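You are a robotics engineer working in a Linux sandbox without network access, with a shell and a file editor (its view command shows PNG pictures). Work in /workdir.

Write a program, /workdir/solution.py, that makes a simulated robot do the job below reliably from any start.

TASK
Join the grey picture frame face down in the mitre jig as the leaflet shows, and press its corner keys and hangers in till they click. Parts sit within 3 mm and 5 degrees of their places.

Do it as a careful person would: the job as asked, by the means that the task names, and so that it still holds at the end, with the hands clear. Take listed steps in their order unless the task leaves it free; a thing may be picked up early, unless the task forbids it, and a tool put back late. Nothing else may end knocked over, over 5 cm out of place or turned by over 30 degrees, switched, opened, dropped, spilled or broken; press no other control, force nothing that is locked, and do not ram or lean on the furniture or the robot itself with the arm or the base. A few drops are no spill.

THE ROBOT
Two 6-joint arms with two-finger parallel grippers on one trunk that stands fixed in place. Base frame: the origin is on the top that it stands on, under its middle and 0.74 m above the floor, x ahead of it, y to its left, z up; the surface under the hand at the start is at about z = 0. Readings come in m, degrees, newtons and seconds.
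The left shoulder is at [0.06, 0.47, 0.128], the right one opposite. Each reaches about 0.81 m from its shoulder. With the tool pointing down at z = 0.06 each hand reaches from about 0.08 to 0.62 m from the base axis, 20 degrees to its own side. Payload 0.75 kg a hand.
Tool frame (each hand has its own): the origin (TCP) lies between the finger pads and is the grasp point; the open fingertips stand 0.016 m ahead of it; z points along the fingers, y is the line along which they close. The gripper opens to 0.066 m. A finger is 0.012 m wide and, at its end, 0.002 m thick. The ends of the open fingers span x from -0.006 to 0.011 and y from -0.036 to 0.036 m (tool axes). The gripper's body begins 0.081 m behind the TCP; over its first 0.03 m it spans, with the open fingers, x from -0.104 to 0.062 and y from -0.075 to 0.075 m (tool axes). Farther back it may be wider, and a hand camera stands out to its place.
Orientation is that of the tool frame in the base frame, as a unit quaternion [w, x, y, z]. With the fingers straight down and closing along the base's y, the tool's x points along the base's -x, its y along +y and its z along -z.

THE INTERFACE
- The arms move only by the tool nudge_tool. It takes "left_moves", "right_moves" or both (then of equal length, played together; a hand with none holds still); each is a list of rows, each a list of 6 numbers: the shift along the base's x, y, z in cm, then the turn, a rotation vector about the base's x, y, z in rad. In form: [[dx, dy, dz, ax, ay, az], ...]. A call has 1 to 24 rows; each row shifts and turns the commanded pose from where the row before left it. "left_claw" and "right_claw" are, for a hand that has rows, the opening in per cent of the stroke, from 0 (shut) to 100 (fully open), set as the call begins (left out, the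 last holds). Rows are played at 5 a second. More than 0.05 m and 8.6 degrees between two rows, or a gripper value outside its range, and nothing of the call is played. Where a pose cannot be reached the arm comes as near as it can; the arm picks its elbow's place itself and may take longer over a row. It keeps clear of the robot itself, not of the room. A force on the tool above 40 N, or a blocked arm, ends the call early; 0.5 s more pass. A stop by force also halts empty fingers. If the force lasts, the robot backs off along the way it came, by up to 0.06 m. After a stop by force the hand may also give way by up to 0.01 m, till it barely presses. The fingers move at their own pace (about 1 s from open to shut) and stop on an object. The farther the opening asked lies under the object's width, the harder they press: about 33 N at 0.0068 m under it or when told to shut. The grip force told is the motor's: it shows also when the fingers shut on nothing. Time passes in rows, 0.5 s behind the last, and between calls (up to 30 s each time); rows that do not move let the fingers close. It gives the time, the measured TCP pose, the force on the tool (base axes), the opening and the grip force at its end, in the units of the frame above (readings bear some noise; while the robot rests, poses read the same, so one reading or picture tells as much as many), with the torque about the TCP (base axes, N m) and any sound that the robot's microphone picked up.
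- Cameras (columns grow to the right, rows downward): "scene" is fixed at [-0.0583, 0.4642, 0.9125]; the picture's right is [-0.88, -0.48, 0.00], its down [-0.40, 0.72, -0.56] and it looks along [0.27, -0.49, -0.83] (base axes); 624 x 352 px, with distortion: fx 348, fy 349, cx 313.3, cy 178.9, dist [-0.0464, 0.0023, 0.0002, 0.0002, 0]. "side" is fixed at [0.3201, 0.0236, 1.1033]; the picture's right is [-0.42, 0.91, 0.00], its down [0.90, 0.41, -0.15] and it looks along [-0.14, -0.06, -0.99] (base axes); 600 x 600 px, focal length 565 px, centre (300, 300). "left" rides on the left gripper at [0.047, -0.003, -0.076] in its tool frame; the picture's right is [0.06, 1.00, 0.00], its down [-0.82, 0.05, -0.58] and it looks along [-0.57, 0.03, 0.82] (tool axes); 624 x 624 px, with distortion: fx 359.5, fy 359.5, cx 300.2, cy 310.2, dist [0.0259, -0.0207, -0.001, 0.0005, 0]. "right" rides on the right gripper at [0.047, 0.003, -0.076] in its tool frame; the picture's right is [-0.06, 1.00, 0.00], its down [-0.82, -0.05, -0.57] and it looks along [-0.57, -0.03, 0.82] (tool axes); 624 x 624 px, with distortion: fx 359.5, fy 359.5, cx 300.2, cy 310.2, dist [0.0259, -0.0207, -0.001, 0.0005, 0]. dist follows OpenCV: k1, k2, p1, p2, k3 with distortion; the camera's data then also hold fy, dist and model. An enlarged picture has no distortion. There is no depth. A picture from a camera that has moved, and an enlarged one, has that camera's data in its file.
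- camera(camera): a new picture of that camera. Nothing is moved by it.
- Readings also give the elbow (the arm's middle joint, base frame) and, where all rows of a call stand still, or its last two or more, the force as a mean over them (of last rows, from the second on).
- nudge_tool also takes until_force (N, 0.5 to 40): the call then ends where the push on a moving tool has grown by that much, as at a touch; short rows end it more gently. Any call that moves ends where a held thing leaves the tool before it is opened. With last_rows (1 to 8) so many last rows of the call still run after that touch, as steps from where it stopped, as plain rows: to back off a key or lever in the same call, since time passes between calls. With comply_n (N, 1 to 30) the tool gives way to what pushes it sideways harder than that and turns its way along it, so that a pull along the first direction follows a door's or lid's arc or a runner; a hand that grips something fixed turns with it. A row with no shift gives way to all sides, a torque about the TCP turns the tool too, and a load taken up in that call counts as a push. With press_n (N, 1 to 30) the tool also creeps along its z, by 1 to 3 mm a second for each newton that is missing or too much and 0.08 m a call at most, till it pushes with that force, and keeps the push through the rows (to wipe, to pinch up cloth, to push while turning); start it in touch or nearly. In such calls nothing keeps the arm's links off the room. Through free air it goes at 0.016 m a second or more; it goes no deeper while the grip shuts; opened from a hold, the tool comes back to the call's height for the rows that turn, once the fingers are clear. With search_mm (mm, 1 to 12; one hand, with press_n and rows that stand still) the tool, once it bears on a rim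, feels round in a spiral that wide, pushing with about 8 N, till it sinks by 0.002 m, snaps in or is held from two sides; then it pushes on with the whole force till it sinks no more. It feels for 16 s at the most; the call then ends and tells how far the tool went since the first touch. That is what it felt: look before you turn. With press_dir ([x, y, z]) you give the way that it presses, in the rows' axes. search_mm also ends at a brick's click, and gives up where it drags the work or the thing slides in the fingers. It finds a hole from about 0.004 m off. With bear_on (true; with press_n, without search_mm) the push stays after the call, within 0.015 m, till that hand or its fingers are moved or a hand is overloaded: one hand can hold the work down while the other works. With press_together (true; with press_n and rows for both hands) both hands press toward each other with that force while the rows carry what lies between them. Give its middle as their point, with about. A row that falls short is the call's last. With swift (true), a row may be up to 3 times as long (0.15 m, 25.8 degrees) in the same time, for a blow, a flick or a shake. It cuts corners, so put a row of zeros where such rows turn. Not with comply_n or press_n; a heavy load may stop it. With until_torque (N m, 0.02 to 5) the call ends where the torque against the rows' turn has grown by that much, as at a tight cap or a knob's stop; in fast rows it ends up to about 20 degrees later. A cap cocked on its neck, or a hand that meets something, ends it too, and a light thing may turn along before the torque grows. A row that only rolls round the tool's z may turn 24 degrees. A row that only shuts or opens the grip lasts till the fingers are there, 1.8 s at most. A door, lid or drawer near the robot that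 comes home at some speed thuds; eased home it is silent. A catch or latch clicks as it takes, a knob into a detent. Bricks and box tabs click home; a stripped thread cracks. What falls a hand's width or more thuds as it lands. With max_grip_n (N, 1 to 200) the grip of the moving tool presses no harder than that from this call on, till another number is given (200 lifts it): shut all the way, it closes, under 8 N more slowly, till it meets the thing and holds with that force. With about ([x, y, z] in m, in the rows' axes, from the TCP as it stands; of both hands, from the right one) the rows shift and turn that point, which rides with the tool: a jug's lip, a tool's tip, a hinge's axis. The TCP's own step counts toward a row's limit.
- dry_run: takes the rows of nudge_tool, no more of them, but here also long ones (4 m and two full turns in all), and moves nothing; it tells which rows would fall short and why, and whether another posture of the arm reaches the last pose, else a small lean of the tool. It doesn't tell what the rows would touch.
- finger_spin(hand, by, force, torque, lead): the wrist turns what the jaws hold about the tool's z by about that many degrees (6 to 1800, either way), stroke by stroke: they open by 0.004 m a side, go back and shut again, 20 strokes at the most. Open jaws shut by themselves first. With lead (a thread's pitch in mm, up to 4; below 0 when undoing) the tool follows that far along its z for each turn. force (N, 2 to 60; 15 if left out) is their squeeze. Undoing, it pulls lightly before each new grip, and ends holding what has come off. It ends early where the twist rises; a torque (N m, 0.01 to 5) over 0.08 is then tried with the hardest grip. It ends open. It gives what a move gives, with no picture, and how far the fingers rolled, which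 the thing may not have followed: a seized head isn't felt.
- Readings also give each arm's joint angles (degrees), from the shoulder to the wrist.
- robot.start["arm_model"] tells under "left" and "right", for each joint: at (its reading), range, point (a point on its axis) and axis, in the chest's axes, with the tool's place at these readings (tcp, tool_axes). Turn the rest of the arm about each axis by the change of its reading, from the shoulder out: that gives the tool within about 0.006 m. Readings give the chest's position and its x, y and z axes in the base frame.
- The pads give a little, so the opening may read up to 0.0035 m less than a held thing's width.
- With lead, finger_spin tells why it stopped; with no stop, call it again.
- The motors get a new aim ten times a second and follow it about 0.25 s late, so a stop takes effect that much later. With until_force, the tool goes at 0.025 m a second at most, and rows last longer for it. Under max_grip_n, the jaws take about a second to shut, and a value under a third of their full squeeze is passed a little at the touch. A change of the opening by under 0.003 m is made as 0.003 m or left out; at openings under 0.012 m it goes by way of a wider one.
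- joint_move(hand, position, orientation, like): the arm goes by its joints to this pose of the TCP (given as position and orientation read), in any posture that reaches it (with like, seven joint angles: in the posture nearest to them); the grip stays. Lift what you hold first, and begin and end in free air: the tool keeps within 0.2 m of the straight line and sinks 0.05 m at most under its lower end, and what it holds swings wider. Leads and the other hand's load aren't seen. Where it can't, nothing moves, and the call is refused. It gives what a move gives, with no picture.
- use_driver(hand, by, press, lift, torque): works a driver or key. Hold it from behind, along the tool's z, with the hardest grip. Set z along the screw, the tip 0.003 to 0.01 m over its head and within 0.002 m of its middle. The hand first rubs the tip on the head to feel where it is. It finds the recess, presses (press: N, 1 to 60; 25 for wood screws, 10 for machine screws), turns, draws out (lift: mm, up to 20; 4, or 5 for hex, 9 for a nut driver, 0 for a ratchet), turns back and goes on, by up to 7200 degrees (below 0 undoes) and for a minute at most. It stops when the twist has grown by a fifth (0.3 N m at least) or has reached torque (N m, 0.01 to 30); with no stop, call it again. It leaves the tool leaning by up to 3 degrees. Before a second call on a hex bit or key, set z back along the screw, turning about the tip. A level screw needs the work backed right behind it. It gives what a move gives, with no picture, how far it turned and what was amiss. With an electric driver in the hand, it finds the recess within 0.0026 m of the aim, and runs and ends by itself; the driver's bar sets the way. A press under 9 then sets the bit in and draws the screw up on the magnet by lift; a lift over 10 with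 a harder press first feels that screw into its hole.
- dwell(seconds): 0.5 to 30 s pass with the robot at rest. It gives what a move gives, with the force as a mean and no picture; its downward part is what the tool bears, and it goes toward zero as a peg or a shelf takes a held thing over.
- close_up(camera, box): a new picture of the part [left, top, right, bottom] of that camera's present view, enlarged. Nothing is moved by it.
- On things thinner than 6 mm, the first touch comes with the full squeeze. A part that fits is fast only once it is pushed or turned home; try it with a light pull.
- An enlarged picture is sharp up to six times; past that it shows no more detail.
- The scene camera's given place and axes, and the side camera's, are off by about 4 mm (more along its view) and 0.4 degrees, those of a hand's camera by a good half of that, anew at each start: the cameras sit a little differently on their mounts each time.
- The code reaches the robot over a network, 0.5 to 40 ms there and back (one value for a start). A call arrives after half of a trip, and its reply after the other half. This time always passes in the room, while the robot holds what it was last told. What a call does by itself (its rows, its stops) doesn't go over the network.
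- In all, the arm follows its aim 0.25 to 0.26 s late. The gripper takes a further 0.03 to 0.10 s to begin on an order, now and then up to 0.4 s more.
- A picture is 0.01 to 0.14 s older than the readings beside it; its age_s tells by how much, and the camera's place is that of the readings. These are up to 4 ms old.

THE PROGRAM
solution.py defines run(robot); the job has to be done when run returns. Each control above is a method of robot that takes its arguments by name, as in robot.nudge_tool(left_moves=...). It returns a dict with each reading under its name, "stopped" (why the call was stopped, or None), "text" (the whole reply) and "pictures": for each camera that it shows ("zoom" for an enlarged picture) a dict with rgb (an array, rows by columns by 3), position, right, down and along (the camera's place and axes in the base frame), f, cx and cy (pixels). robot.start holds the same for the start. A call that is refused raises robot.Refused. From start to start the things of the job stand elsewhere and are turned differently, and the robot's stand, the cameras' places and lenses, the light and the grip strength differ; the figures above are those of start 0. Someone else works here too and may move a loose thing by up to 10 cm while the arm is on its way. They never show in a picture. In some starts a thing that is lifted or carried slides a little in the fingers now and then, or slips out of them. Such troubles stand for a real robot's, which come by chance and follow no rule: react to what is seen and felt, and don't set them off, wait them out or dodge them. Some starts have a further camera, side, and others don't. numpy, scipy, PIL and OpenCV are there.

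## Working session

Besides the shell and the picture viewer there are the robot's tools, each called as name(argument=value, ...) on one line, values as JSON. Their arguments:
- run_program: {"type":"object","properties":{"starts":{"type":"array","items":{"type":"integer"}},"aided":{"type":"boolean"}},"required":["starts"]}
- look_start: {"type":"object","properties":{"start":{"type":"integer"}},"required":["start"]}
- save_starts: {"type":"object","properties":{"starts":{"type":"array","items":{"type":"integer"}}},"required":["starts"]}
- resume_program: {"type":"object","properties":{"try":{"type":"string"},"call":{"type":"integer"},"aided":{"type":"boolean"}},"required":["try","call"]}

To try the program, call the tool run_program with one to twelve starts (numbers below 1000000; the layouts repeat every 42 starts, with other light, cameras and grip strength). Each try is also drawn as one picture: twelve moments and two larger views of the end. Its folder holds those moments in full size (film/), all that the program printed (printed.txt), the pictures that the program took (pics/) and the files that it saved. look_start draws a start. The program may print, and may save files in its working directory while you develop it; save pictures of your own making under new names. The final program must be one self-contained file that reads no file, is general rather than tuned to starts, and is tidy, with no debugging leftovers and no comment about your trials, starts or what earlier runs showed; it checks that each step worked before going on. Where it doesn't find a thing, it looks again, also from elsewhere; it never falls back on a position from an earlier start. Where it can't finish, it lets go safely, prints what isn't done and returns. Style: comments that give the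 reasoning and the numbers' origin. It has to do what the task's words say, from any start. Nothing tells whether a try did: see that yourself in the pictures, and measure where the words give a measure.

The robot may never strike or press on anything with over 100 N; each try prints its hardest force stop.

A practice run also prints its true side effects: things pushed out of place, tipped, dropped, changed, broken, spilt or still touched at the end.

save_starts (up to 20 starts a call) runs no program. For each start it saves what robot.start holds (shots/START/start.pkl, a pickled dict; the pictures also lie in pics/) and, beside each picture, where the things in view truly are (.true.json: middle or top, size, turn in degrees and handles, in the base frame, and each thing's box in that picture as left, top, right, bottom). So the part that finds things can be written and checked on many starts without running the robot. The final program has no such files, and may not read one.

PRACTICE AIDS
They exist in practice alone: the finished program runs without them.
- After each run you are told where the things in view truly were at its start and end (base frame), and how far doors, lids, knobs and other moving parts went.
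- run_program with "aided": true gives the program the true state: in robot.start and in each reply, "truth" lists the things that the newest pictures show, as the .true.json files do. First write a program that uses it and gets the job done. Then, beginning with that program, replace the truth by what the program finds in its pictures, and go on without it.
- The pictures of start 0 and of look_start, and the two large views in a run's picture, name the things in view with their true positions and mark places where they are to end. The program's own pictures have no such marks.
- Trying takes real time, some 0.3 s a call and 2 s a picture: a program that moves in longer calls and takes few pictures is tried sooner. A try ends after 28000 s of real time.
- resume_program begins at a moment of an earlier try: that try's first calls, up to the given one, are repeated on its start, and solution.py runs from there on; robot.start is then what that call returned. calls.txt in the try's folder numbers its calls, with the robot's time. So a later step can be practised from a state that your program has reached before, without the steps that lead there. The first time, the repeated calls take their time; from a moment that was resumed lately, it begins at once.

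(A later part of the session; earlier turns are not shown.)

View /workdir/dev/m.png

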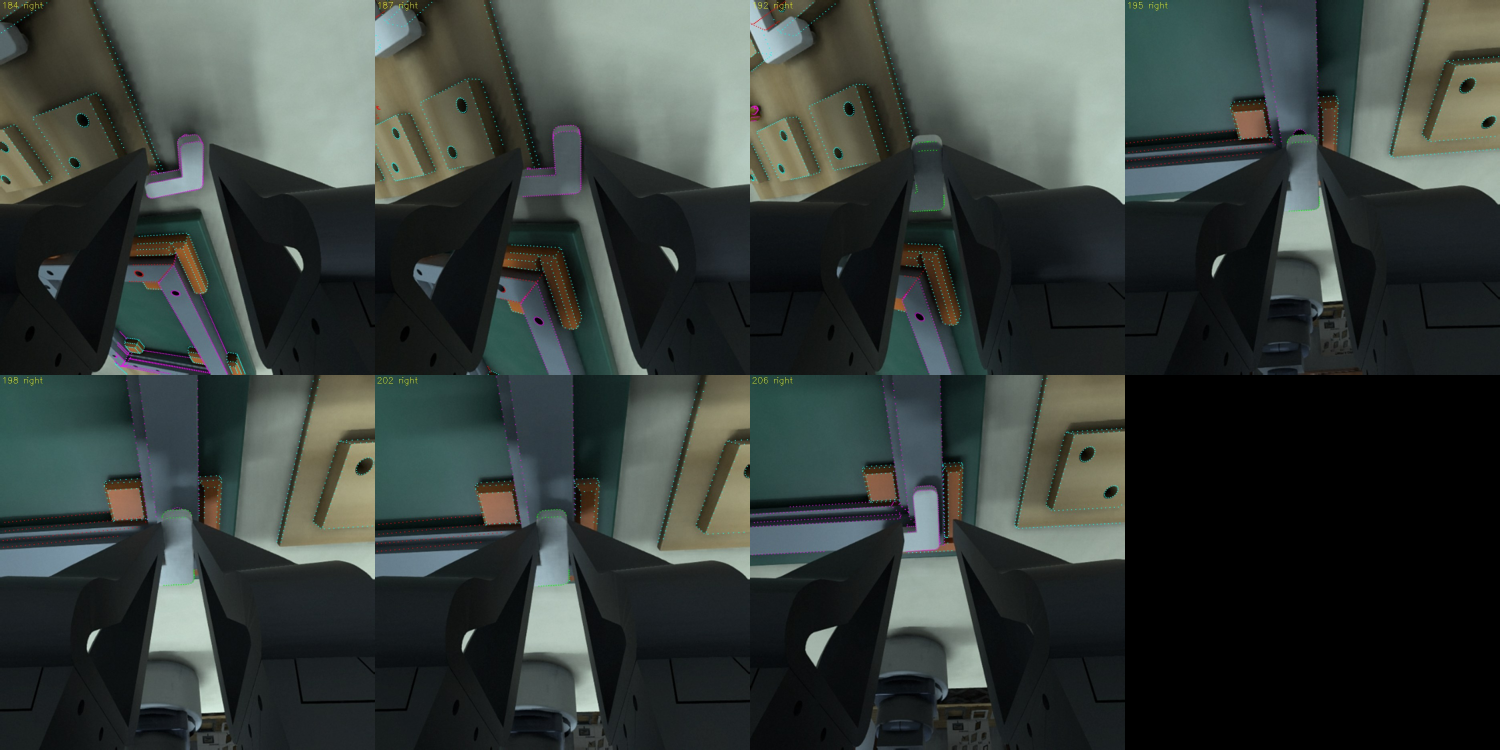

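```bash
cd /workdir; ls; wc -l src/*; cat build.py; cat dev/head.py; cat dev/e_job.py
```

```text
build.py
dev
pics
runs
shots
solution.py
src
src_old
start0
   94 src/10_geometry.py
  104 src/20_shapes.py
   84 src/25_models.py
  170 src/30_vision.py
   63 src/40_chain.py
   80 src/45_calibration.py
   49 src/47_relief.py
  199 src/50_arm.py
   72 src/55_search.py
  203 src/60_bench.py
   97 src/70_planning.py
  334 src/80_job.py
 1549 total
import sys,glob,re
src=''.join(open(f).read() for f in sorted(glob.glob('/workdir/src/*.py')))
if len(sys.argv)>1:
    src+='\n\n'+open('/workdir/dev/head.py').read()+open('/workdir/dev/'+sys.argv[1]+'.py').read()
else:
    src=''.join(l for l in src.splitlines(True) if not l.rstrip().endswith('#DBG'))
compile(src,'solution.py','exec'); open('/workdir/solution.py','w').write(src); print(len(src.splitlines()),'lines')
import pickle as _pickle, time as _time, os as _os, traceback as _tb
REC=None
def say(*a):
    with open('say.txt','a') as f: print(*a,file=f)
def hear(r):
    k=[x for x in r if 'sound' in x or 'hear' in x or 'microphone' in x]
    if k or r['stopped']: say('      #%d'%REC.n,{x:r[x] for x in k},r['stopped'])
def stage(job):
    say('== stage #%d t=%.0f wall %.0f'%(REC.n,REC.last['time_s'],_time.time()-REC.t0),[s.name for s in job.unfinished()[0]])
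def debug(bench,view):
    im=np.clip(view.rgb[:,:,::-1]*1.25,0,255).astype('u1'); arm=view.arm; back=inv(view.pose); sc=1.5
    im=cv2.resize(im,None,fx=sc,fy=sc,interpolation=cv2.INTER_CUBIC)
    for t in bench.landmarks+bench.parts+[arm.load]*bool(arm.load):
        T=arm.tips@t.T if t is arm.load else back@t.T
        idx,px,n=visible_edges(view,t.shape,T,bench.covers(view,t))
        col=(0,255,0) if t is arm.load else (255,255,0) if t in bench.landmarks else (255,0,255) if getattr(t,'view',None) is view else (0,0,255)
        for u in (px+0.5)*sc-0.5: cv2.circle(im,(int(round(u[0]*16)),int(round(u[1]*16))),9,col,-1,cv2.LINE_AA,4)
    n=getattr(view,'n',REC.n); cv2.putText(im,'%d %s'%(n,arm.side),(4,20),0,0.7,(0,255,255),1)
    _os.makedirs('v',exist_ok=True); k=len(_os.listdir('v')); cv2.imwrite('v/%04d_%03d.jpg'%(n,k),im,[cv2.IMWRITE_JPEG_QUALITY,88])
    say('    picture #%d'%n,arm.side,'tips',arm.hand()[:3,3]/MM)
    tr=REC.truth
    if tr and bench.jig and view.q is arm.q:
        jig=[t for t in REC.first if t['name']=='mitre jig']
        off=np.r_[bench.jig.T[:2,3]-jig[0]['centre'][:2],0] if jig else np.zeros(3)
        for t in bench.parts+[arm.load]*bool(arm.load):
            T=arm.hand()@t.T if t is arm.load else t.T; m=apply(T,t.shape.middle)-off
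            if t is not arm.load and (t.view is not view or norm(m-arm.hand()[:3,3])>.07): continue
            c=[u for u in tr if u['name'].endswith(t.kind.name)]
            if c:
                u=min(c,key=lambda u:norm(m-u['centre'])); yaw=(np.degrees(np.arctan2(T[1,0],T[0,0]))-u['yaw']+90)%180-90
                say('      truth','LOAD' if t is arm.load else '',u['name'],np.array(u['centre'])/MM,u['yaw'],u['tilt'],'err',(m-u['centre'])/MM,'dyaw %.1f tilt %.1f'%(yaw,np.degrees(np.arccos(np.clip(T[2,2],-1,1)))))
class Recorder:
    def __init__(s,robot):
        global REC
        REC=s; s.r=robot; s.start=robot.start; s.Refused=robot.Refused; s.f=open('log.pkl','wb'); s.n=0; s.w('start',{},robot.start); s.last=robot.start; s.first=s.truth=robot.start.get('truth'); s.t0=_time.time()
    def w(s,name,kw,r):
        d=dict(r); d['pictures']={c:dict(p,rgb=cv2.imencode('.png',p['rgb'],[cv2.IMWRITE_PNG_COMPRESSION,1])[1]) for c,p in (r.get('pictures') or {}).items()}
        _pickle.dump((name,kw,d),s.f); s.f.flush()
    def __getattr__(s,name):
        def call(**kw):
            r=getattr(s.r,name)(**kw); s.n+=1; s.w(name,kw,r)
            if 'time_s' in r: s.last=r
            if r.get('truth'): s.truth=r['truth']
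            return r
        return call
np.set_printoptions(precision=1,suppress=True,linewidth=190,floatmode='fixed')
def run(robot):
    try: Job(Recorder(robot)).work()
    except Exception: say(_tb.format_exc()); print(_tb.format_exc()[-600:])
```

```bash
cd /workdir; cat src/80_job.py
```

```text
# ----------------------------------------------------------------------------- the job

class Seat:
    """Where a part belongs: its poses in the jig's frame (two if it fits either way round)."""

    def __init__(self, name, kind, shape, places, pins=()):
        self.name, self.kind, self.shape, self.places = name, kind, shape, places
        self.pins = np.reshape(pins, (-1, 3)) * MM
        self.part, self.home = None, False


# Tolerances for settling a frame: along its x, y, z in mm, and about them in degrees.
ROUGH, FINE, GUIDED = np.array([(1.5, 1.5, 3, 1.5, 1.5, 1.2), (0.6, 0.6, 1.8, 1, 1, 0.8), (1.5, 1.5, 1.5, 2, 2, 1.5)])


class Job:
    # Points to look at, for the left arm; the right arm takes their mirror images.
    SURVEY = (0.29, 0), (0.36, 0.17), (0.22, 0.25), (0.33, 0.38)

    def __init__(self, robot):
        self.bench = Bench(robot)
        self.parked, self.cameras, self.failed = set(), [], []
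        # The leaflet's steps in their order: four mouldings, then the keys, then the hangers.
        corners = ("near right", -1, -1), ("far right", 1, -1), ("far left", 1, 1), ("near left", -1, 1)
        self.steps = [
            *([Seat(name, LENGTHS, shape, [place])] for name, shape, place in MOULDINGS),
            [Seat(name + " corner key", KEYS, KEY, [placed(86 * a, 116 * b, 34, 90 * k)], KEY_PINS)
             for k, (name, a, b) in enumerate(corners)],
            [Seat(name + " hanger", HANGERS, HANGER, [placed(x, y, 34, yaw + turn) for turn in (0, 180)], HANGER_PINS)
             for name, x, y, yaw in (("far", 79, 0, 90), ("left", 0, 109, 0))]]

    # ------------------------------------------------------------------------- looking around

    def park(self, arm):
        if arm not in self.parked:
            arm.travel(pose((0.27, 0.5 * np.sign(arm.chain.shoulder[1]), 0.2), DOWN), self.bench.relief())
            self.parked.add(arm)

    def go(self, arm, hand, opening=None):
        """Travels with one arm, once the other is out of the way."""
        for other in self.bench.arms:
            if other is not arm:
                self.park(other)
        self.parked.discard(arm)
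        arm.travel(hand, self.bench.relief(), opening)

    def face(self, point, distance=0.34, arms=None):
        """Brings the better placed arm to where it sees the point, from a side not tried lately."""
        relief = self.bench.relief()
        (hand, cost), arm = min(((arm.viewpoint(point, distance, relief, self.cameras[-8:]), arm)
                                 for arm in arms or self.bench.arms), key=lambda way: way[0][1])
        if not np.isfinite(cost):
            raise Trouble("no camera can be brought over that place")
        self.go(arm, hand, STROKE)
        self.cameras.append(arm.camera())
        return arm

    def survey(self):
        """Finds the jig, the boards, the leaflet and the parts, and measures the arms against them."""
        bench, views = self.bench, []
        for arm in bench.arms:
            pictures, own = [], []
            for x, y in self.SURVEY:
                self.face(np.array([x, y * np.sign(arm.chain.shoulder[1]), 0]), arms=[arm])
                pictures.append(bench.picture(arm))
                own.append(arm.view(pictures[-1]))
            arm.table = table_tones(own)
            arm.find_fingers(pictures)
            for view in own:
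                view.table = arm.table
                bench.calibrate(view)
                bench.find_landmarks(view)
            views += own
        # The first corrections were large, so the pictures are gone through again from nearer the truth.
        bench.calibration.forget()
        for view in views:
            bench.calibrate(view)
        bench.find_leaflet(views)
        for view in views:
            bench.track(view)
            debug(bench, view)  #DBG

    def loose(self, shape):
        return [part for part in self.bench.parts if part.shape is shape and part.anchor is None]

    def find(self, kind, shape):
        """The loose parts of a shape. It first follows up what was glimpsed, so that the neighbours are
        known too, and searches the whole table if there is none."""
        bench = self.bench
        sweep = [np.array([x, y, 0]) for y in np.arange(-0.45, 0.46, 0.15) for x in (0.2, 0.38)]
        for _ in range(2 * len(sweep)):
            known = [part for part in bench.parts if part.kind is kind]
            hints = [hint for hint in bench.hints if hint.kind is kind and len(known) < (2 if kind is HANGERS else 4)
                     and min(norm(hint.middle - arm.chain.shoulder) for arm in bench.arms) < 0.62
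                     and all(part.shape.distance(apply(inv(part.T), hint.middle)) > 10 * MM for part in known)]
            if hints:
                point = max(hints, key=lambda hint: hint.fit.score + hint.fit.match).middle
                bench.hints = [hint for hint in bench.hints if hint.kind is not kind or norm(hint.middle - point) > 0.03]
            elif self.loose(shape):
                break
            else:
                point = max(sweep, key=lambda p: min(norm((p - camera[:3, 3])[:2]) for camera in self.cameras[-14:])
                            + 0.2 * p[1] * (1 if kind is LENGTHS else -1))
                sweep = [p for p in sweep if p is not point] or sweep
            say('  hunt', kind.name, point / MM, len(hints))  #DBG
            bench.look(self.face(point, 0.34 if kind is LENGTHS else 0.28))
        if not self.loose(shape):
            raise Trouble(f"no {kind.name} that is needed can be found")
        return self.loose(shape)

    # ------------------------------------------------------------------------- where the parts belong

    def goal(self, seat, near):
        """The seat's pose that is nearest to near; a fitting's is set by the holes as they were last seen."""
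        T = min((self.bench.jig.T @ place for place in seat.places), key=lambda T: angle(inv(T) @ near))
        holes = [apply(part.T, part.shape.holes) for part in self.bench.parts]
        if len(seat.pins) and holes:
            pins, holes = apply(T, seat.pins), np.vstack(holes)
            if len(holes):
                holes = holes[norm(holes - pins[:, None]).argmin(1)]
                if norm(holes - pins).max() < 4 * MM:
                    turn = np.cross(unit(pins[1] - pins[0]), unit(holes[1] - holes[0]))[2]
                    T = pose(holes.mean(0), about(Z, turn)) @ pose(-pins.mean(0)) @ T
        return T

    def offset(self, seat, T):
        """How far (mm) a part at T is to the side of its seat and above it, and how far (degrees) turned."""
        goal = self.goal(seat, T)
        away = (apply(T, seat.shape.middle) - apply(goal, seat.shape.middle)) / MM
        return norm(away[:2]), away[2], angle(inv(goal) @ T) / DEG

    def sits(self, seat, T):
        """Whether a moulding lies in its place, or a fitting has both pins at least started in their holes."""
        aside, above, turn = self.offset(seat, T)
        return aside < 2.5 and (abs(above) < 3 and turn < 4 if seat.kind is LENGTHS else above < 6.5 and turn < 12)

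    def occupant(self, seat):
        return seat.part if seat.part in self.bench.parts and seat.part.anchor is not None else None

    def anchor(self, part):
        """Notes whether a part that has just been seen from close by sits in one of the seats."""
        part.anchor = None
        for seat in itertools.chain(*self.steps):
            if seat.shape is part.shape and self.sits(seat, part.T):
                seat.part, part.anchor = part, inv(self.bench.jig.T) @ part.T
                if seat.kind is LENGTHS:
                    part.anchor = seat.places[0]
        return part.anchor is not None

    def unfinished(self):
        """The seats that are still open, step by step."""
        steps = [[seat for seat in step if not (self.occupant(seat) and (seat.home or seat.kind is LENGTHS))]
                 for step in self.steps]
        return [step for step in steps if step]

    # ------------------------------------------------------------------------- handling

    def watch(self, arm, part):
        """Looks, and makes sure that the part is where the hand is going."""
        view = self.bench.look(arm)
        if part.view is not view:
            if part in self.bench.parts:
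                self.bench.forget(part)
            raise Trouble(f"the {part.kind.name} is not where it was")

    def pick(self, part, route):
        bench, chosen = self.bench, None
        for _ in range(3):
            cost, choice = route.start(part, self.failed, chosen)
            say('  pick', part.kind.name, part.middle / MM, 'cost %.1f' % cost, *choice)  #DBG
            if not np.isfinite(cost):
                bench.forget(part)
                raise Trouble(f"no hand can take the {part.kind.name} as it lies")
            if choice == chosen:
                break
            chosen = choice
            arm, grasp, opening = bench.arms[choice[0]], route.grasps[choice[1]], route.width + (WIDE, NARROW)[choice[2]]
            self.go(arm, shifted(part.T @ grasp, 40 * MM * Z), opening)
            self.watch(arm, part)
            if self.anchor(part):
                return None
        arm.settle(HAND, shifted(part.T @ grasp, 18 * MM * Z), ROUGH)
        self.watch(arm, part)
        self.failed.append(part.T @ grasp)
        error = arm.settle(HAND, part.T @ grasp, ROUGH * [1, 0.7, 0.4, 1, 1, 1], 4)
        if norm(error[:3]) > 3:
            raise Trouble(f"the fingers don't get down beside the {part.kind.name}")
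        arm.grip(0)
        say('  gripped %.1f' % (arm.opening / MM))  #DBG
        # The pads give, so the opening may read 3.5 mm under the width.
        if not -4.5 * MM < arm.opening - route.width < 2 * MM:
            arm.grip(opening)
            raise Trouble(f"the fingers did not close on the {part.kind.name}")
        self.failed.pop()
        bench.parts.remove(part)
        part.T, arm.load = inv(grasp), part
        arm.lift(25 * MM)
        self.check(arm)
        return arm

    def check(self, arm):
        """Looks at the part in the fingers."""
        if arm.opening < GRASPS[arm.load.kind][0] - 5 * MM:
            raise Trouble(f"the {arm.load.kind.name} has slipped out")
        self.bench.look(arm)

    def release(self, arm):
        part, arm.load = arm.load, None
        part.T = arm.hand() @ part.T
        part.cov = level_doubt(part.shape, part.T, (2, 2) if part.kind is LENGTHS else (3, 12))
        self.bench.parts.append(part)
        arm.grip(GRASPS[part.kind][0] + NARROW + 2 * MM)
        arm.lift(35 * MM)
        self.watch(arm, part)
        self.anchor(part)
        say('  released', part.anchor is not None, part.middle / MM)  #DBG

    def lower(self, arm, T, height, tolerance, tries=8, learn=0.5):
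        """Settles the part's middle at so many mm over where it is at T."""
        middle = pose(arm.load.shape.middle, T[:3, :3].T @ about(Z, np.arctan2(T[1, 0], T[0, 0])))
        return arm.settle(arm.load.T @ middle, shifted(T @ middle, height * MM * Z), tolerance, tries, learn)

    def put_down(self, arm, T):
        self.lower(arm, T, 10, 2 * ROUGH)
        self.lower(arm, T, -0.5, GUIDED, 2, 0)
        self.release(arm)

    def lay(self, arm, seat, T):
        """Lays a moulding in the jig. A short one comes down a little outside of its place, so that it
        passes the mitres of the long ones; the stops' chamfers then lead it in."""
        outward = -T[:3, 1] * MM * (seat.shape.radius < 0.1)
        self.lower(arm, shifted(T, 2.5 * outward), 23, ROUGH * 0.7)
        self.check(arm)
        self.lower(arm, shifted(T, 2.5 * outward), 16, ROUGH * 0.6, 4)
        self.lower(arm, T, 8, GUIDED, 1, 0)
        self.lower(arm, T, -1.5, GUIDED, 2, 0)
        self.check(arm)
        say('  laid', np.array(self.offset(seat, arm.hand() @ arm.load.T)))  #DBG
        if not self.sits(seat, arm.hand() @ arm.load.T):
            raise Trouble(f"the {seat.name} does not go down in the jig")
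        self.release(arm)

    def insert(self, arm, seat, T):
        """Starts a fitting's pins in their holes, far enough for it to stay there."""
        for _ in range(3):
            self.lower(arm, self.goal(seat, T), 12, FINE * 1.5)
            self.check(arm)
            self.lower(arm, self.goal(seat, T), 10.5, FINE)
            self.lower(arm, self.goal(seat, T), 3, GUIDED, 2, 0)
            self.check(arm)
            say('  inserted', np.array(self.offset(seat, arm.hand() @ arm.load.T)))  #DBG
            if self.sits(seat, arm.hand() @ arm.load.T):
                return self.release(arm)
            arm.lift(8 * MM)
            self.check(arm)
        raise Trouble(f"the {seat.name} does not find its holes")

    def press(self, seat):
        bench, part = self.bench, self.occupant(seat)
        opening, presses = PRESSES[seat.kind]
        cost = effort(bench, bench.relief(but=part), part.T @ presses, opening)
        side, index = np.unravel_index(cost.argmin(), cost.shape)
        arm = bench.arms[side]
        say('  press', seat.name, arm.side, index, '%.1f' % cost.min())  #DBG
        self.go(arm, shifted(part.T @ presses[index], 25 * MM * Z), opening)
        self.watch(arm, part)
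        above = self.offset(seat, part.T)[1]
        arm.settle(HAND, shifted(self.goal(seat, part.T) @ presses[index], (above + 2) * MM * Z), ROUGH * 0.6)
        arm.press()
        seat.home = arm.clicked
        arm.lift(30 * MM)
        part.anchor, part.cov = None, level_doubt(part.shape, part.T, (3, 5))
        self.watch(arm, part)
        self.anchor(part)
        say('  pressed', seat.home, np.array(self.offset(seat, part.T)))  #DBG
        if not seat.home:
            raise Trouble(f"the {seat.name} did not click")

    def advance(self, seats):
        """Takes the step one move further: presses a fitting that is started, or moves a part on."""
        bench, kind, shape = self.bench, seats[0].kind, seats[0].shape
        arm = next((arm for arm in bench.arms if arm.load), None)
        started = [seat for seat in seats if self.occupant(seat)]
        if started and not arm:
            return self.press(started[0])
        if arm and arm.load.shape is not shape:
            kind, shape, seats = arm.load.kind, arm.load.shape, []
        parts = [] if arm else self.find(kind, shape)
        goals = [(seat, bench.jig.T @ place) for seat in seats if seat not in started for place in seat.places]
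        route = Route(bench, kind, shape, [T for _, T in goals])
        if not arm:
            arm = self.pick(min(parts, key=lambda part: route.start(part, self.failed)[0]), route)
            if not arm:
                return None
            route.relief = bench.relief()
        index = route.end(arm)
        T = route.places[index]
        say('  to', goals[index][0].name if index < len(goals) else 'rest', T[:3, 3] / MM, rotvec(T) / DEG, 'left %.1f' % route.left[index], len(route.places))  #DBG
        self.go(arm, shifted(T, (32 if kind is LENGTHS else 24) * MM * Z) @ inv(arm.load.T))
        self.check(arm)
        if index >= len(goals):
            self.put_down(arm, T)
        elif kind is LENGTHS:
            self.lay(arm, *goals[index])
        else:
            self.insert(arm, *goals[index])

    def recover(self):
        for arm in self.bench.arms:
            if arm.load and arm.opening < GRASPS[arm.load.kind][0] - 5 * MM:
                arm.load.T = arm.hand() @ arm.load.T
                arm.load.T[2, 3] = 20 * MM
                self.bench.hints.append(arm.load)
                arm.load = None
            if arm.hand()[2, 3] < 70 * MM:
                arm.lift(25 * MM)

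    def work(self):
        self.survey()
        troubles = 0
        while self.unfinished() and troubles < 6:
            try:
                stage(self)  #DBG
                self.advance(self.unfinished()[0])
            except Trouble as trouble:
                print("Trying again:", trouble)
                say('TROUBLE', trouble)  #DBG
                troubles += 1
                self.recover()
        for arm in self.bench.arms:
            self.park(arm)
        print("left:", [seat.name for step in self.unfinished() for seat in step])
```

```bash
cd /workdir; cat src/50_arm.py
```

```text
# ----------------------------------------------------------------------------- moving an arm

# The hand pointing straight down, with its camera towards the robot.
DOWN = np.diag([-1.0, 1.0, -1.0])
HAND = np.eye(4)


class Arm:
    """One arm. Friction leaves each joint a dead band, which every move takes up beforehand."""

    # How far the shoulder, the elbow and two wrist joints hang under their aims for each m of leverage,
    # fitted to where long moves end.
    DROOP = np.array([2.9, 1.0, 4.0, 4.0]) * DEG
    SUBSETS = np.array(list(itertools.product((1, 0), repeat=6))[:-1])

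    def __init__(self, robot, side, calibration):
        self.robot, self.side, self.calibration = robot, side, calibration
        self.chain = calibration.chains[side]
        self.tips = inv(MOUNTS[side]) @ TIP  # the hand's frame in the camera's
        self.slack = np.zeros(6)  # how far each joint's aim lies beyond where it stands
        self.load = None  # the part in the fingers
        self.table = None  # the table top's tones in this arm's camera
        self.clicked = False
        self.read(robot.start)

    def read(self, reply):
        w, *axis = reply[self.side + "_orientation"]
        self.q = self.chain.joints(pose(reply[self.side + "_position"], Rotation.from_quat([*axis, w]).as_matrix()))
        self.opening = reply[self.side + "_opening"]
        self.force = np.array(reply[self.side + "_contact_force"])

    def camera(self, q=None):
        return self.calibration.camera(self.side, self.q if q is None else q)

    def hand(self, q=None):
        return self.camera(q) @ self.tips

    def joints(self, hand):
        return self.calibration.joints(self.side, hand @ inv(self.tips))

    def view(self, picture):
        """The picture as a view from where the arm now stands, with the fingers blanked out."""
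        view = View(picture)
        view.arm, view.q, view.pose, view.table = self, self.q, self.camera(), self.table
        view.valid[view.silhouette([solid * MM for solid in fingers(self.opening)], self.tips, 5)] = 0
        return view

    def find_fingers(self, pictures):
        """Measures where the open fingers stand in front of the camera.

        Taking each pixel's brightest over several pictures leaves them dark on a light ground."""
        view = View(dict(pictures[0], rgb=np.max([picture["rgb"] for picture in pictures], axis=0)))
        wedges = Shape(fingers(self.opening)[::2], 1)
        view.valid *= view.silhouette([wedges.points[wedges.points[:, 2] > -32 * MM]], self.tips, 15)
        dark = np.clip((self.table[0] - 0.5 - view.tones[..., 0]) * 2, 0, 1)
        fit = fit_edges(view, wedges, self.tips, spread(3, 0.3, inv(self.tips)), mask=cv2.GaussianBlur(dark, (0, 0), 1))
        say('    fingers', self.side, '%.2f' % fit.score, difference(fit.T, self.tips) / np.r_[[MM] * 3, [DEG] * 3])  #DBG
        self.tips = fit.T

    def jacobian(self, local):
        """The change of the frame local (given in the hand's frame) for a turn of each joint."""
        now = self.hand() @ local
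        return np.array([difference(T @ local, now) for T in self.hand(self.q + 1e-5 * np.eye(6))]).T / 1e-5

    def band(self, q):
        """Half of each joint's dead band, measured by small moves; the shoulder's grows with its load."""
        return np.array([0.19, 0.55 + 1.3 * self.chain.leverage(q)[0], 0.3, 0.14, 0.2, 0.16]) * DEG

    def play(self, aims, opening=None):
        """Plays the joint aims as rows, then two still rows, in which the joints creep to rest."""
        rows, aims = [], np.array(aims)
        poses = self.chain.forward(aims - self.chain.leverage(aims) * self.DROOP @ np.eye(6)[1:5])
        for A, B in zip(poses, poses[1:]):
            row = np.r_[100 * (B - A)[:3, 3], rotvec(B[:3, :3] @ A[:3, :3].T)]
            count = 1 + int(max(norm(row[:3]) / 4.5, norm(row[3:]) / (8 * DEG)))
            rows += [(row / count).tolist()] * count
        rows += [[0.0] * 6] * 2
        claw = {} if opening is None else {self.side + "_claw": float(np.clip(100 * opening / STROKE, 0, 100))}
        for first in range(0, len(rows), 24):
            reply = self.robot.nudge_tool(**{self.side + "_moves": rows[first:first + 24]}, **claw)
            self.read(reply)
            self.clicked |= "click" in reply["text"]
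            hear(reply)  #DBG
            if reply["stopped"]:
                self.slack = np.zeros(6)
                raise Trouble(f"the {self.side} arm was stopped: {reply['stopped']}")

    def drive(self, path, opening=None, learn=0.5):
        """Takes the joints along a path, each with the lead that gets it over its dead band.

        The share learn of the miss is put down to a shift of the bands, which is given; the rest is chance."""
        start, band = self.q, self.band(path[-1])
        aims, lead = [start + self.slack], np.clip(self.slack, -band, band)
        for last, goal in zip([start, *path], path):
            lead = np.where(abs(goal - last) > 0.01 * DEG, np.sign(goal - last) * band, lead)
            aims.append(goal + lead)
        self.play(aims, opening)
        shift = learn * (path[-1] - self.q)
        self.slack = aims[-1] - self.q - shift
        return shift

    def grip(self, opening):
        start = self.q
        self.play([start], opening)
        for _ in range(4):
            before = self.opening
            self.play([start])
            if abs(self.opening - before) < 0.2 * MM:
                break
        self.slack = self.slack + start - self.q

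    def settle(self, local, goal, tolerance, tries=8, learn=0.5):
        """Brings the frame local (in the hand's frame) to goal, within six tolerances (mm, degrees).

        Each aim is some 0.4 mm and 0.1 degrees off by chance, which a joint left in its dead band doesn't
        follow, so each step uses the joints that promise the least error. If the aim runs 8 mm (10 N)
        ahead of the hand, something is in the way and the push is taken back. Gives the error left."""
        scale, pushed = np.r_[[MM] * 3, [DEG] * 3], np.zeros(6)
        for attempt in range(tries + 1):
            error = difference(goal, self.hand() @ local) / scale
            J = self.jacobian(local) / scale[:, None]
            say('      settle', attempt, error, '%.1f' % norm(J[:3] @ pushed), self.force)  #DBG
            if norm(J[:3] @ pushed) > 8:
                self.slack = self.slack + pushed
                self.drive([self.q], learn=0)
                break
            if (abs(error) < tolerance).all() or attempt == tries:
                break
            chance = np.c_[np.linalg.inv(self.jacobian(HAND)) * scale * np.repeat([0.4, 0.1], 3), 0.12 * np.diag(self.band(self.q))]
            J, wanted = J / np.c_[tolerance] * self.SUBSETS[:, None], error / tolerance
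            steps = np.linalg.pinv(J) @ wanted * self.SUBSETS
            cost = norm((J @ steps[..., None])[..., 0] - wanted) ** 2 + ((J @ chance) ** 2).sum((1, 2))
            step = steps[cost.argmin()] if norm(error[:3]) < 12 else self.joints(goal @ inv(local)) - self.q
            pushed += self.drive([self.q + step], learn=learn)
        return error

    def lift(self, height):
        steps = np.linspace(0, height, 2 + int(height / (10 * MM)))[1:]
        self.drive(self.joints(shifted(self.hand(), np.outer(steps, Z))))

    def press(self):
        """Pushes straight down till it clicks. The soft arm gives 1.3 N for each mm that its aim
        lies below it, so 24 mm are some 30 N: more than a push fit takes, and short of the force stop."""
        self.clicked, start = False, self.hand()
        self.drive([self.joints(shifted(start, -3 * MM * Z))])
        rest = self.q + self.slack
        down = self.joints(shifted(self.hand(), -MM * Z)) - self.joints(self.hand())
        lead = 0
        while not self.clicked and lead - (start - self.hand())[2, 3] / MM < 21:
            self.play([rest + lead * down, rest + (lead + 4) * down])
            lead += 4
            say('      press', lead, (self.hand() - start)[:3, 3] / MM, self.force, self.clicked)  #DBG
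        self.play([rest + lead * down, self.q])
        self.slack = np.zeros(6)

    def points(self, opening):
        """Points all over the hand and what it holds."""
        held = [apply(self.load.T, self.load.shape.corners), apply(self.load.T, self.load.shape.points[::4])] \
            if self.load else []
        return np.vstack([*hand_points(opening), *held])

    def travel(self, goal, relief, opening=None):
        """Straight up, over the relief with 20 mm to spare, and straight down to the hand pose goal."""
        end = self.joints(goal)
        way = self.hand(np.linspace(self.q, end, 30))
        length = norm(np.diff(way[:, :3, 3], axis=0)).sum()
        turn = sum(angle(inv(A) @ B) for A, B in zip(way, way[1:]))
        way = self.hand(np.linspace(self.q, end, 2 + int(max(length / (30 * MM), turn / (6.5 * DEG)))))
        points = np.vstack([self.points(self.opening), *hand_points(opening or self.opening)])
        heights = way[:, 2, 3] - np.minimum(relief.clearance(way, points, 20) - 20 * MM, 0)
        heights = np.minimum(np.maximum.accumulate(heights), np.maximum.accumulate(heights[::-1])[::-1])
        rise, fall = heights[0] - way[0, 2, 3], heights[-1] - way[-1, 2, 3]
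        if rise > MM:
            self.lift(rise)
        over = shifted(way, np.outer(heights - way[:, 2, 3], Z))[1:]
        down = [shifted(goal, Z * h) for h in np.linspace(fall, 0, 2 + int(fall / (15 * MM)))[1:] if fall > MM]
        self.drive(self.joints(np.array([*over, *down])), opening, 0.8)

    def viewpoint(self, point, distance, relief, avoid=()):
        """A hand pose that shows point between the open fingers, from as near overhead as is easy.

        It keeps away from the camera poses in avoid. Gives its cost too."""
        outward = unit((point - self.chain.shoulder) * [1, 1, 0])
        R = (about(np.cross(outward, Z), np.radians([0, 15, 30, 45]))[:, None, None]
             @ about(Z, np.radians(np.arange(0, 360, 20)))[:, None]
             @ about(Y, np.radians([-10, 5, 20])) @ DOWN).reshape(-1, 3, 3)
        sight = unit(self.tips[:3, 3] - 0.01 * Y)
        hands = pose(point - R @ apply(inv(self.tips), sight * distance), R)
        q = self.joints(hands)
        slant = np.arccos(-(R @ self.tips[:3, :3].T @ sight)[:, 2])
        cost = self.chain.strain(q) + (slant / (25 * DEG)) ** 2 + 0.15 * norm(q - self.q) + 0.1 * q[:, 5] ** 2
        cost[relief.clearance(hands, self.points(STROKE), 20) < 20 * MM] = np.inf
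        for camera in avoid:
            other = camera @ self.tips
            apart = norm((hands - other)[:, :3, 3]) / 0.1 + norm((hands - other)[:, :3, 1])
            cost += 2 * np.exp(-apart ** 2)
        return hands[np.argmin(cost)], cost.min()
```

```bash
cd /workdir; cat src/60_bench.py src/70_planning.py
```

```text
# ----------------------------------------------------------------------------- what stands where

class Kind:
    """How to search for one sort of thing.

    height (mm) is that of the plane on which its outline is drawn; rolls are the ways that it can
    rest, as turns about its own x; doubt is how far (mm, degrees) a guess may be off."""

    def __init__(self, name, colour, height, shapes, yaws, doubt, rolls=(0,)):
        self.name, self.colour, self.height, self.shapes, self.doubt = name, colour, height * MM, shapes, doubt
        self.attitudes = [about(X, roll * DEG) for roll in rolls]
        self.rests = [(shape, pose(-(R @ shape.middle) * [1, 1, 0], R)) for shape in shapes
                      for R in (about(Z, yaw * DEG) @ attitude for yaw in yaws for attitude in self.attitudes)]


SQUARE = range(-28, 29, 4)
JIGS = Kind("jig", "orange", 25, [JIG], SQUARE, (10, 4))
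BOARDS = Kind("board", "wood", 6, [MOULDING_BOARD, FITTINGS_BOARD], SQUARE, (10, 4))
LENGTHS = Kind("moulding", "grey", 20, [MOULDINGS[1][1], MOULDINGS[3][1]], range(0, 360, 5), ((4, 4, 4), (1.5, 1.5, 3)))
KEYS = Kind("corner key", "white", 18, [KEY], range(0, 360, 15), ((4, 4, 5), (14, 14, 12)))
HANGERS = Kind("hanger", "brass", 10, [HANGER], range(0, 360, 15), ((4, 4, 4), (10, 6, 10)), (90, 180, 0))


class Thing:
    """Something on the table at the pose T; for a part in the fingers, T is in the hand's frame."""

    def __init__(self, kind, shape, T, cov=None):
        self.kind, self.shape, self.T, self.cov = kind, shape, T, cov
        self.view = None  # the picture in which it was last measured
        self.anchor = None  # for a part that sits in the jig: its pose in the jig's frame

    @property
    def middle(self):
        return apply(self.T, self.shape.middle)


def level_doubt(shape, T, doubt):
    """The covariance of a pose that is unsure along and about the room's axes, at the shape's middle."""
    return spread(*map(np.asarray, doubt), pose(shape.middle, T[:3, :3].T))


class Bench:
    """All that is known of the things on the table, kept up to date from the hands' cameras."""

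    def __init__(self, robot):
        self.robot = robot
        self.calibration = Calibration({side: Chain(robot.start, side) for side in MOUNTS})
        self.arms = [Arm(robot, side, self.calibration) for side in MOUNTS]
        self.landmarks, self.parts = [], []
        self.hints = []  # parts that were glimpsed, but not well enough to be sure of them
        # Until the leaflet is found, all the room that it might take up is kept clear.
        self.fixed = [(STANDS, np.eye(4)), *((LEAFLET, placed(420, y, 0)) for y in (-200, 200))]

    @property
    def jig(self):
        return next((thing for thing in self.landmarks if thing.kind is JIGS), None)

    def relief(self, but=None):
        return Relief([*self.fixed, *((t.shape, t.T) for t in self.landmarks + self.parts if t is not but)])

    def covers(self, view, but=None):
        """What may hide a thing, in the camera's frame."""
        back, arm = inv(view.pose), view.arm
        return [(t.shape, arm.tips @ t.T if t is arm.load else back @ t.T)
                for t in (*self.landmarks, *self.parts, arm.load) if t and t is not but]

    def calibrate(self, view):
        """Corrects the arm's errors by the landmarks in the picture."""
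        calibration, side = self.calibration, view.arm.side
        calibration.move(side, view.q)
        for landmark in self.landmarks:
            view.pose = view.arm.camera(view.q)
            expected = calibration.expect(side, view.q, landmark)
            fit = fit_edges(view, landmark.shape, *expected[:2], self.covers(view, landmark),
                            view.mask(landmark.kind.colour))
            say('    landmark', landmark.kind.name, '%.2f %d' % (fit.score, fit.count), difference(fit.T, expected[0]) / np.r_[[MM] * 3, [DEG] * 3])  #DBG
            if fit.score > 0.5:
                calibration.correct(expected, fit)
        view.pose = view.arm.camera(view.q)
        for landmark in self.landmarks:
            landmark.T = calibration.landmark(landmark)

    def measure(self, view, thing, cov):
        """Fits a thing to the picture; the fit also tells how its colour matches and how much is seen."""
        covers, colour = self.covers(view, thing), thing.kind.colour
        fit = fit_edges(view, thing.shape, inv(view.pose) @ thing.T, cov, covers, view.mask(colour))
        fit.match, fit.share = outline_match(view, thing.shape, fit.T, colour, covers)
        return fit

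    def discover(self, view, kind):
        """Gives the things of a kind that the picture may show where nothing of their colour is known."""
        free = view.valid.astype(np.float32)
        known = [(t.shape, t.T) for t in self.landmarks + self.parts if t.kind is kind]
        for shape, T in known + self.fixed * (kind.colour != "wood"):
            free[view.silhouette(shape.solids, inv(view.pose) @ T, 4)] = 0
        misses = itertools.count()
        for _ in range(6):
            rivals = []
            for shape, T in guesses(view, kind.colour, kind.height, kind.rests, free):
                thing = Thing(kind, shape, T)
                if not rivals or norm(thing.middle - rivals[0].middle) < 0.4 * shape.radius and all(
                        shape is not other.shape or angle(inv(T) @ other.T) > 22 * DEG for other in rivals):
                    rivals.append(thing)
                if len(rivals) == 2 + 2 * len(kind.attitudes):
                    break
            if not rivals:
                return
            relief = self.relief()
            for thing in rivals:
                if kind not in (JIGS, BOARDS):
                    thing.T = shifted(thing.T, -Z * relief.clearance(thing.T, thing.shape.points, 0))
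                thing.fit = self.measure(view, thing, level_doubt(thing.shape, thing.T, kind.doubt))
            best = max(rivals, key=lambda t: (t.fit.score + t.fit.match - 0.6) * t.fit.count ** 0.25)
            for shape, T in (best.shape, best.fit.T), (rivals[0].shape, inv(view.pose) @ rivals[0].T):
                free[view.silhouette(shape.solids, T, 3)] = 0
            best.T, best.cov = view.pose @ best.fit.T, best.fit.cov
            say('    found', kind.name, best.middle / MM, ' '.join('%.2f/%.2f/%.2f%s' % (t.fit.score, t.fit.match, t.fit.share, '*' * (t is best)) for t in rivals))  #DBG
            if best.fit.score + best.fit.match > 0.9:
                yield best
            elif next(misses):
                return

    def find_landmarks(self, view):
        for kind in JIGS, BOARDS:
            missing = [shape for shape in kind.shapes if all(shape is not t.shape for t in self.landmarks)]
            for thing in itertools.islice(self.discover(view, kind), len(missing)):
                if thing.shape in missing and thing.fit.score > 0.55 and min(thing.fit.match, thing.fit.share) > 0.5:
                    missing.remove(thing.shape)
                    self.calibration.add(thing, thing.T)
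                    thing.T = self.calibration.landmark(thing)
                    self.landmarks.append(thing)
                    self.calibrate(view)

    def find_leaflet(self, views):
        """It leans, so it has no footprint to match; its edges are tried at each place in all pictures."""
        places = pose(GRID[175:265:2, 195:425:3].reshape(-1, 3), about(Z, np.radians([[-3], [0], [3]]))).reshape(-1, 4, 4)
        edge, score = LEAFLET.points[::11], 0
        for view in views:
            signed = (2 * view.mask("white") - 1) * view.valid
            for step in 4 * MM, 12 * MM:
                inside, outside = (sample(signed, view.project(apply(inv(view.pose) @ places, edge + way)))
                                   for way in np.multiply.outer((step, -step), unit(LEAFLET.middle - edge)))
                score += np.minimum(inside, -outside).clip(0).sum(1)
        say('    leaflet', places[score.argmax(), :2, 3] / MM, score.max())  #DBG
        if score.max() > 25:
            self.fixed[1:] = [(LEAFLET, places[score.argmax()])]

    def track(self, view):
        """Refits the known parts, forgets those that have gone, and looks for new ones."""
        for part in list(self.parts):
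            if part.anchor is not None:
                part.T, doubt = self.jig.T @ part.anchor, (1.2, 0.4 if part.kind is LENGTHS else 2)
                part.cov = np.zeros((6, 6))
            else:
                # The arms' errors differ the more, the farther apart two pictures are taken.
                way = difference(view.pose, part.view.pose)
                doubt = np.multiply(min(1 + 15 * norm(way[:3]) + 3 * norm(way[3:]), 4), (1, 0.5))
            covers = self.covers(view, part)
            if outline_match(view, part.shape, inv(view.pose) @ part.T, part.kind.colour, covers)[1] > 0.15:
                fit = self.measure(view, part, part.cov + level_doubt(part.shape, part.T, doubt))
                say('    track', part.kind.name, 'A' * (part.anchor is not None), part.middle / MM, '%.2f/%.2f/%.2f' % (fit.score, fit.match, fit.share), difference(view.pose @ fit.T, part.T) / np.r_[[MM] * 3, [DEG] * 3])  #DBG
                if fit.score > 0.5 and fit.match > 0.3 - (part.anchor is not None):
                    part.T, part.cov, part.view = view.pose @ fit.T, fit.cov, view
                elif fit.share > 0.4 and fit.score + fit.match < 0.75:
                    say('  FORGET', part.kind.name, part.middle / MM, '%.2f/%.2f/%.2f' % (fit.score, fit.match, fit.share))  #DBG
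                    self.forget(part)
        for kind in () if view.arm.load else (LENGTHS, KEYS, HANGERS):
            for part in self.discover(view, kind):
                shape = identify(view, part.shape, part.fit.T) if kind is LENGTHS else part.shape
                if shape and part.fit.score > 0.55 and part.fit.match > 0.45 and part.fit.share > 0.7:
                    part.shape, part.view = shape, view
                    self.parts = [p for p in self.parts if kind is not LENGTHS or p.shape is not shape] + [part]
                else:
                    self.hints.append(part)

    def forget(self, part):
        self.parts.remove(part)
        self.hints.append(part)

    def picture(self, arm):
        return self.robot.camera(camera=arm.side)["pictures"][arm.side]

    def look(self, arm):
        view = arm.view(self.picture(arm))
        if arm.load:
            self.measure_load(view)
        self.calibrate(view)
        self.track(view)
        debug(self, view)  #DBG
        return view

    def measure_load(self, view):
        """The jaws square a part up along their y, but it may slide and swing between them."""
        arm, load = view.arm, view.arm.load
        for doubt in np.array([[(3, 1, 3), (3, 6, 3)], [(10, 1, 8), (5, 18, 5)]]):
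            fit = fit_edges(view, load.shape, arm.tips @ load.T, spread(*doubt, inv(load.T)),
                            mask=view.mask(load.kind.colour))
            say('    load %.2f %d' % (fit.score, fit.count), difference(inv(arm.tips) @ fit.T, load.T) / np.r_[[MM] * 3, [DEG] * 3])  #DBG
            if fit.score > 0.5:
                load.T = inv(arm.tips) @ fit.T
                return


# ----------------------------------------------------------------------------- choosing grasps

def holds(places, leans):
    """Hand poses at places whose y is the line of closing: leaning about that line, either way round."""
    return np.array([place @ pose(rotation=about(Y, lean * DEG) @ about(Z, turn) @ DOWN)
                     for place in places for lean in leans for turn in (0, np.pi)])


# For each kind: the width between the jaws, and the hand's poses in the part's frame.
# A moulding is taken low enough to catch the lip of its rebate, a key across either arm, and a
# hanger by its ends: one that lies on its side comes upright as the hand leans the other way.
GRASPS = {LENGTHS: (28 * MM, holds([placed(x, 0, -13) for x in (0, -20, 20, -50, 50)], range(-30, 31, 15))),
          KEYS: (14 * MM, holds([placed(28, 7, 3.5), placed(7, 28, 3.5, 90)], range(-30, 31, 15))),
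          HANGERS: (42 * MM, holds([placed(0, 0, 4.2, 90)], range(0, 360, 5)))}
# A fitting is pressed with a fingertip over each pin: the opening for that, and the hand's poses.
PRESSES = {KEYS: (33.5 * MM, holds([placed(19.5, 19.5, 9, 45)], range(-20, 21, 10))),
           HANGERS: (30.5 * MM, holds([placed(0, 0, 8.3, 90)], range(-20, 21, 10)))}
# How much wider than the part the jaws open: by choice, and where there is little room.
WIDE, NARROW = 16 * MM, 8 * MM


def effort(bench, relief, hands, opening):
    """For each arm and hand pose, a cost for leaning, for a strained posture and for little room."""
    slant = np.arccos(np.clip(-hands[:, 2, 2], -1, 1))
    cost = np.full((len(bench.arms), len(hands)), np.inf)
    upright = slant < 56 * DEG
    cost[:, upright] = [2 * arm.chain.strain(arm.joints(hands[upright])) for arm in bench.arms]
    cost += (slant / (35 * DEG)) ** 2
    tips, rest = hand_points(opening)
    possible = np.flatnonzero(np.isfinite(cost).any(0))
    for index in np.array_split(possible, 1 + len(possible) // 2000):
        # A fingertip that may brush something is a poor choice, but sometimes the only one.
        for margin, penalty in (6, 0.6), (2, 3), (0, 12):
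            cost[:, index] += penalty * np.clip(-relief.clearance(hands[index], tips, margin) / (2 * MM), 0, 1)
        # Level with the leaflet and behind it stand low things that have nothing to do with the job.
        points = apply(hands[index], rest)
        below = np.maximum(relief.under(points, 8), 25 * MM * (points[..., 0] > bench.fixed[-1][1][0, 3]))
        room = (points[..., 2] - below).min(-1)
        cost[:, index] += np.where(room > 4 * MM, (8 * MM / np.maximum(room, MM)) ** 2, np.inf)
    return cost


def resting_places(bench, relief, kind, shape):
    """Level, free places round the jig where a part can be put down to be taken anew."""
    spots = apply(bench.jig.T, np.multiply(box(range(-160, 81, 40), range(-340, 341, 40), [0]), MM))
    for roll, yaw in itertools.product((90, -90) if kind is HANGERS else (0,), range(0, 360, 30)):
        R = about(X, roll * DEG)
        corners = (shape.corners - shape.middle) @ R.T
        x, y = (np.linspace(-half, half, 2 + int(half / (4 * MM))) for half in corners.max(0)[:2] + 10 * MM)
        heights = relief.under(spots[:, None] + np.array(box(x, y, [0])) @ about(Z, yaw * DEG).T, 4)
        level = np.ptp(heights, axis=1) < 0.5 * MM
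        R = about(Z, yaw * DEG) @ R
        yield from pose(spots[level] + np.outer(heights[level, 0] - corners[:, 2].min(), Z) - R @ shape.middle, R)


class Route:
    """The easiest way for a part to one of the goals: directly, or put down in between for another
    grasp or for the other arm."""

    RELAY = 4  # the cost of one more pick and place

    def __init__(self, bench, kind, shape, goals):
        self.bench, (self.width, self.grasps) = bench, GRASPS[kind]
        self.relief = bench.relief()
        self.places = np.array([*goals, *resting_places(bench, self.relief, kind, shape)])
        table = effort(bench, self.relief, (self.places[:, None] @ self.grasps).reshape(-1, 4, 4), self.width + NARROW)
        table = table.reshape(len(bench.arms), len(self.places), -1)
        # A long part held off its middle swings, and so does one held by a leaning hand.
        self.hold = (kind is LENGTHS) * (self.grasps[:, 0, 3] / (35 * MM)) ** 2
        self.left = np.where(np.arange(len(self.places)) < len(goals), 0, np.inf)
        for _ in range(4):
            self.onward = (table + self.left[:, None]).min(1) + self.hold
            self.left = np.minimum(self.left, (table + self.onward[:, None]).min((0, 2)) + self.RELAY)

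    def start(self, part, failed, chosen=None):
        """The cost of the whole way, and the numbers of the arm, the grasp and the opening to begin with.

        It shuns hand poses that have failed, and stays with what was chosen unless that is clearly worse."""
        hands, relief = part.T @ self.grasps, self.bench.relief(but=part)
        cost = np.stack([effort(self.bench, relief, hands, self.width + room) + self.onward + extra
                         for room, extra in ((WIDE, 0), (NARROW, 1.2))], -1)
        for hand in failed:
            cost += 5 * np.exp(-(norm((hands - hand)[:, :3, 3]) / 0.015) ** 2
                               - (norm((hands - hand)[:, :3, 0]) / 0.4) ** 2)[:, None]
        if chosen:
            cost[chosen] -= 1
        return cost.min(), np.unravel_index(cost.argmin(), cost.shape)

    def end(self, arm):
        """The number of the place to which the part goes, held as it now is."""
        cost = effort(self.bench, self.relief, self.places @ inv(arm.load.T), self.width + NARROW)
        cost = cost[self.bench.arms.index(arm)] + self.left
        if not np.isfinite(cost.min()):
            raise Trouble(f"there is no place for the {arm.load.kind.name} as it is held")
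        return cost.argmin()
```

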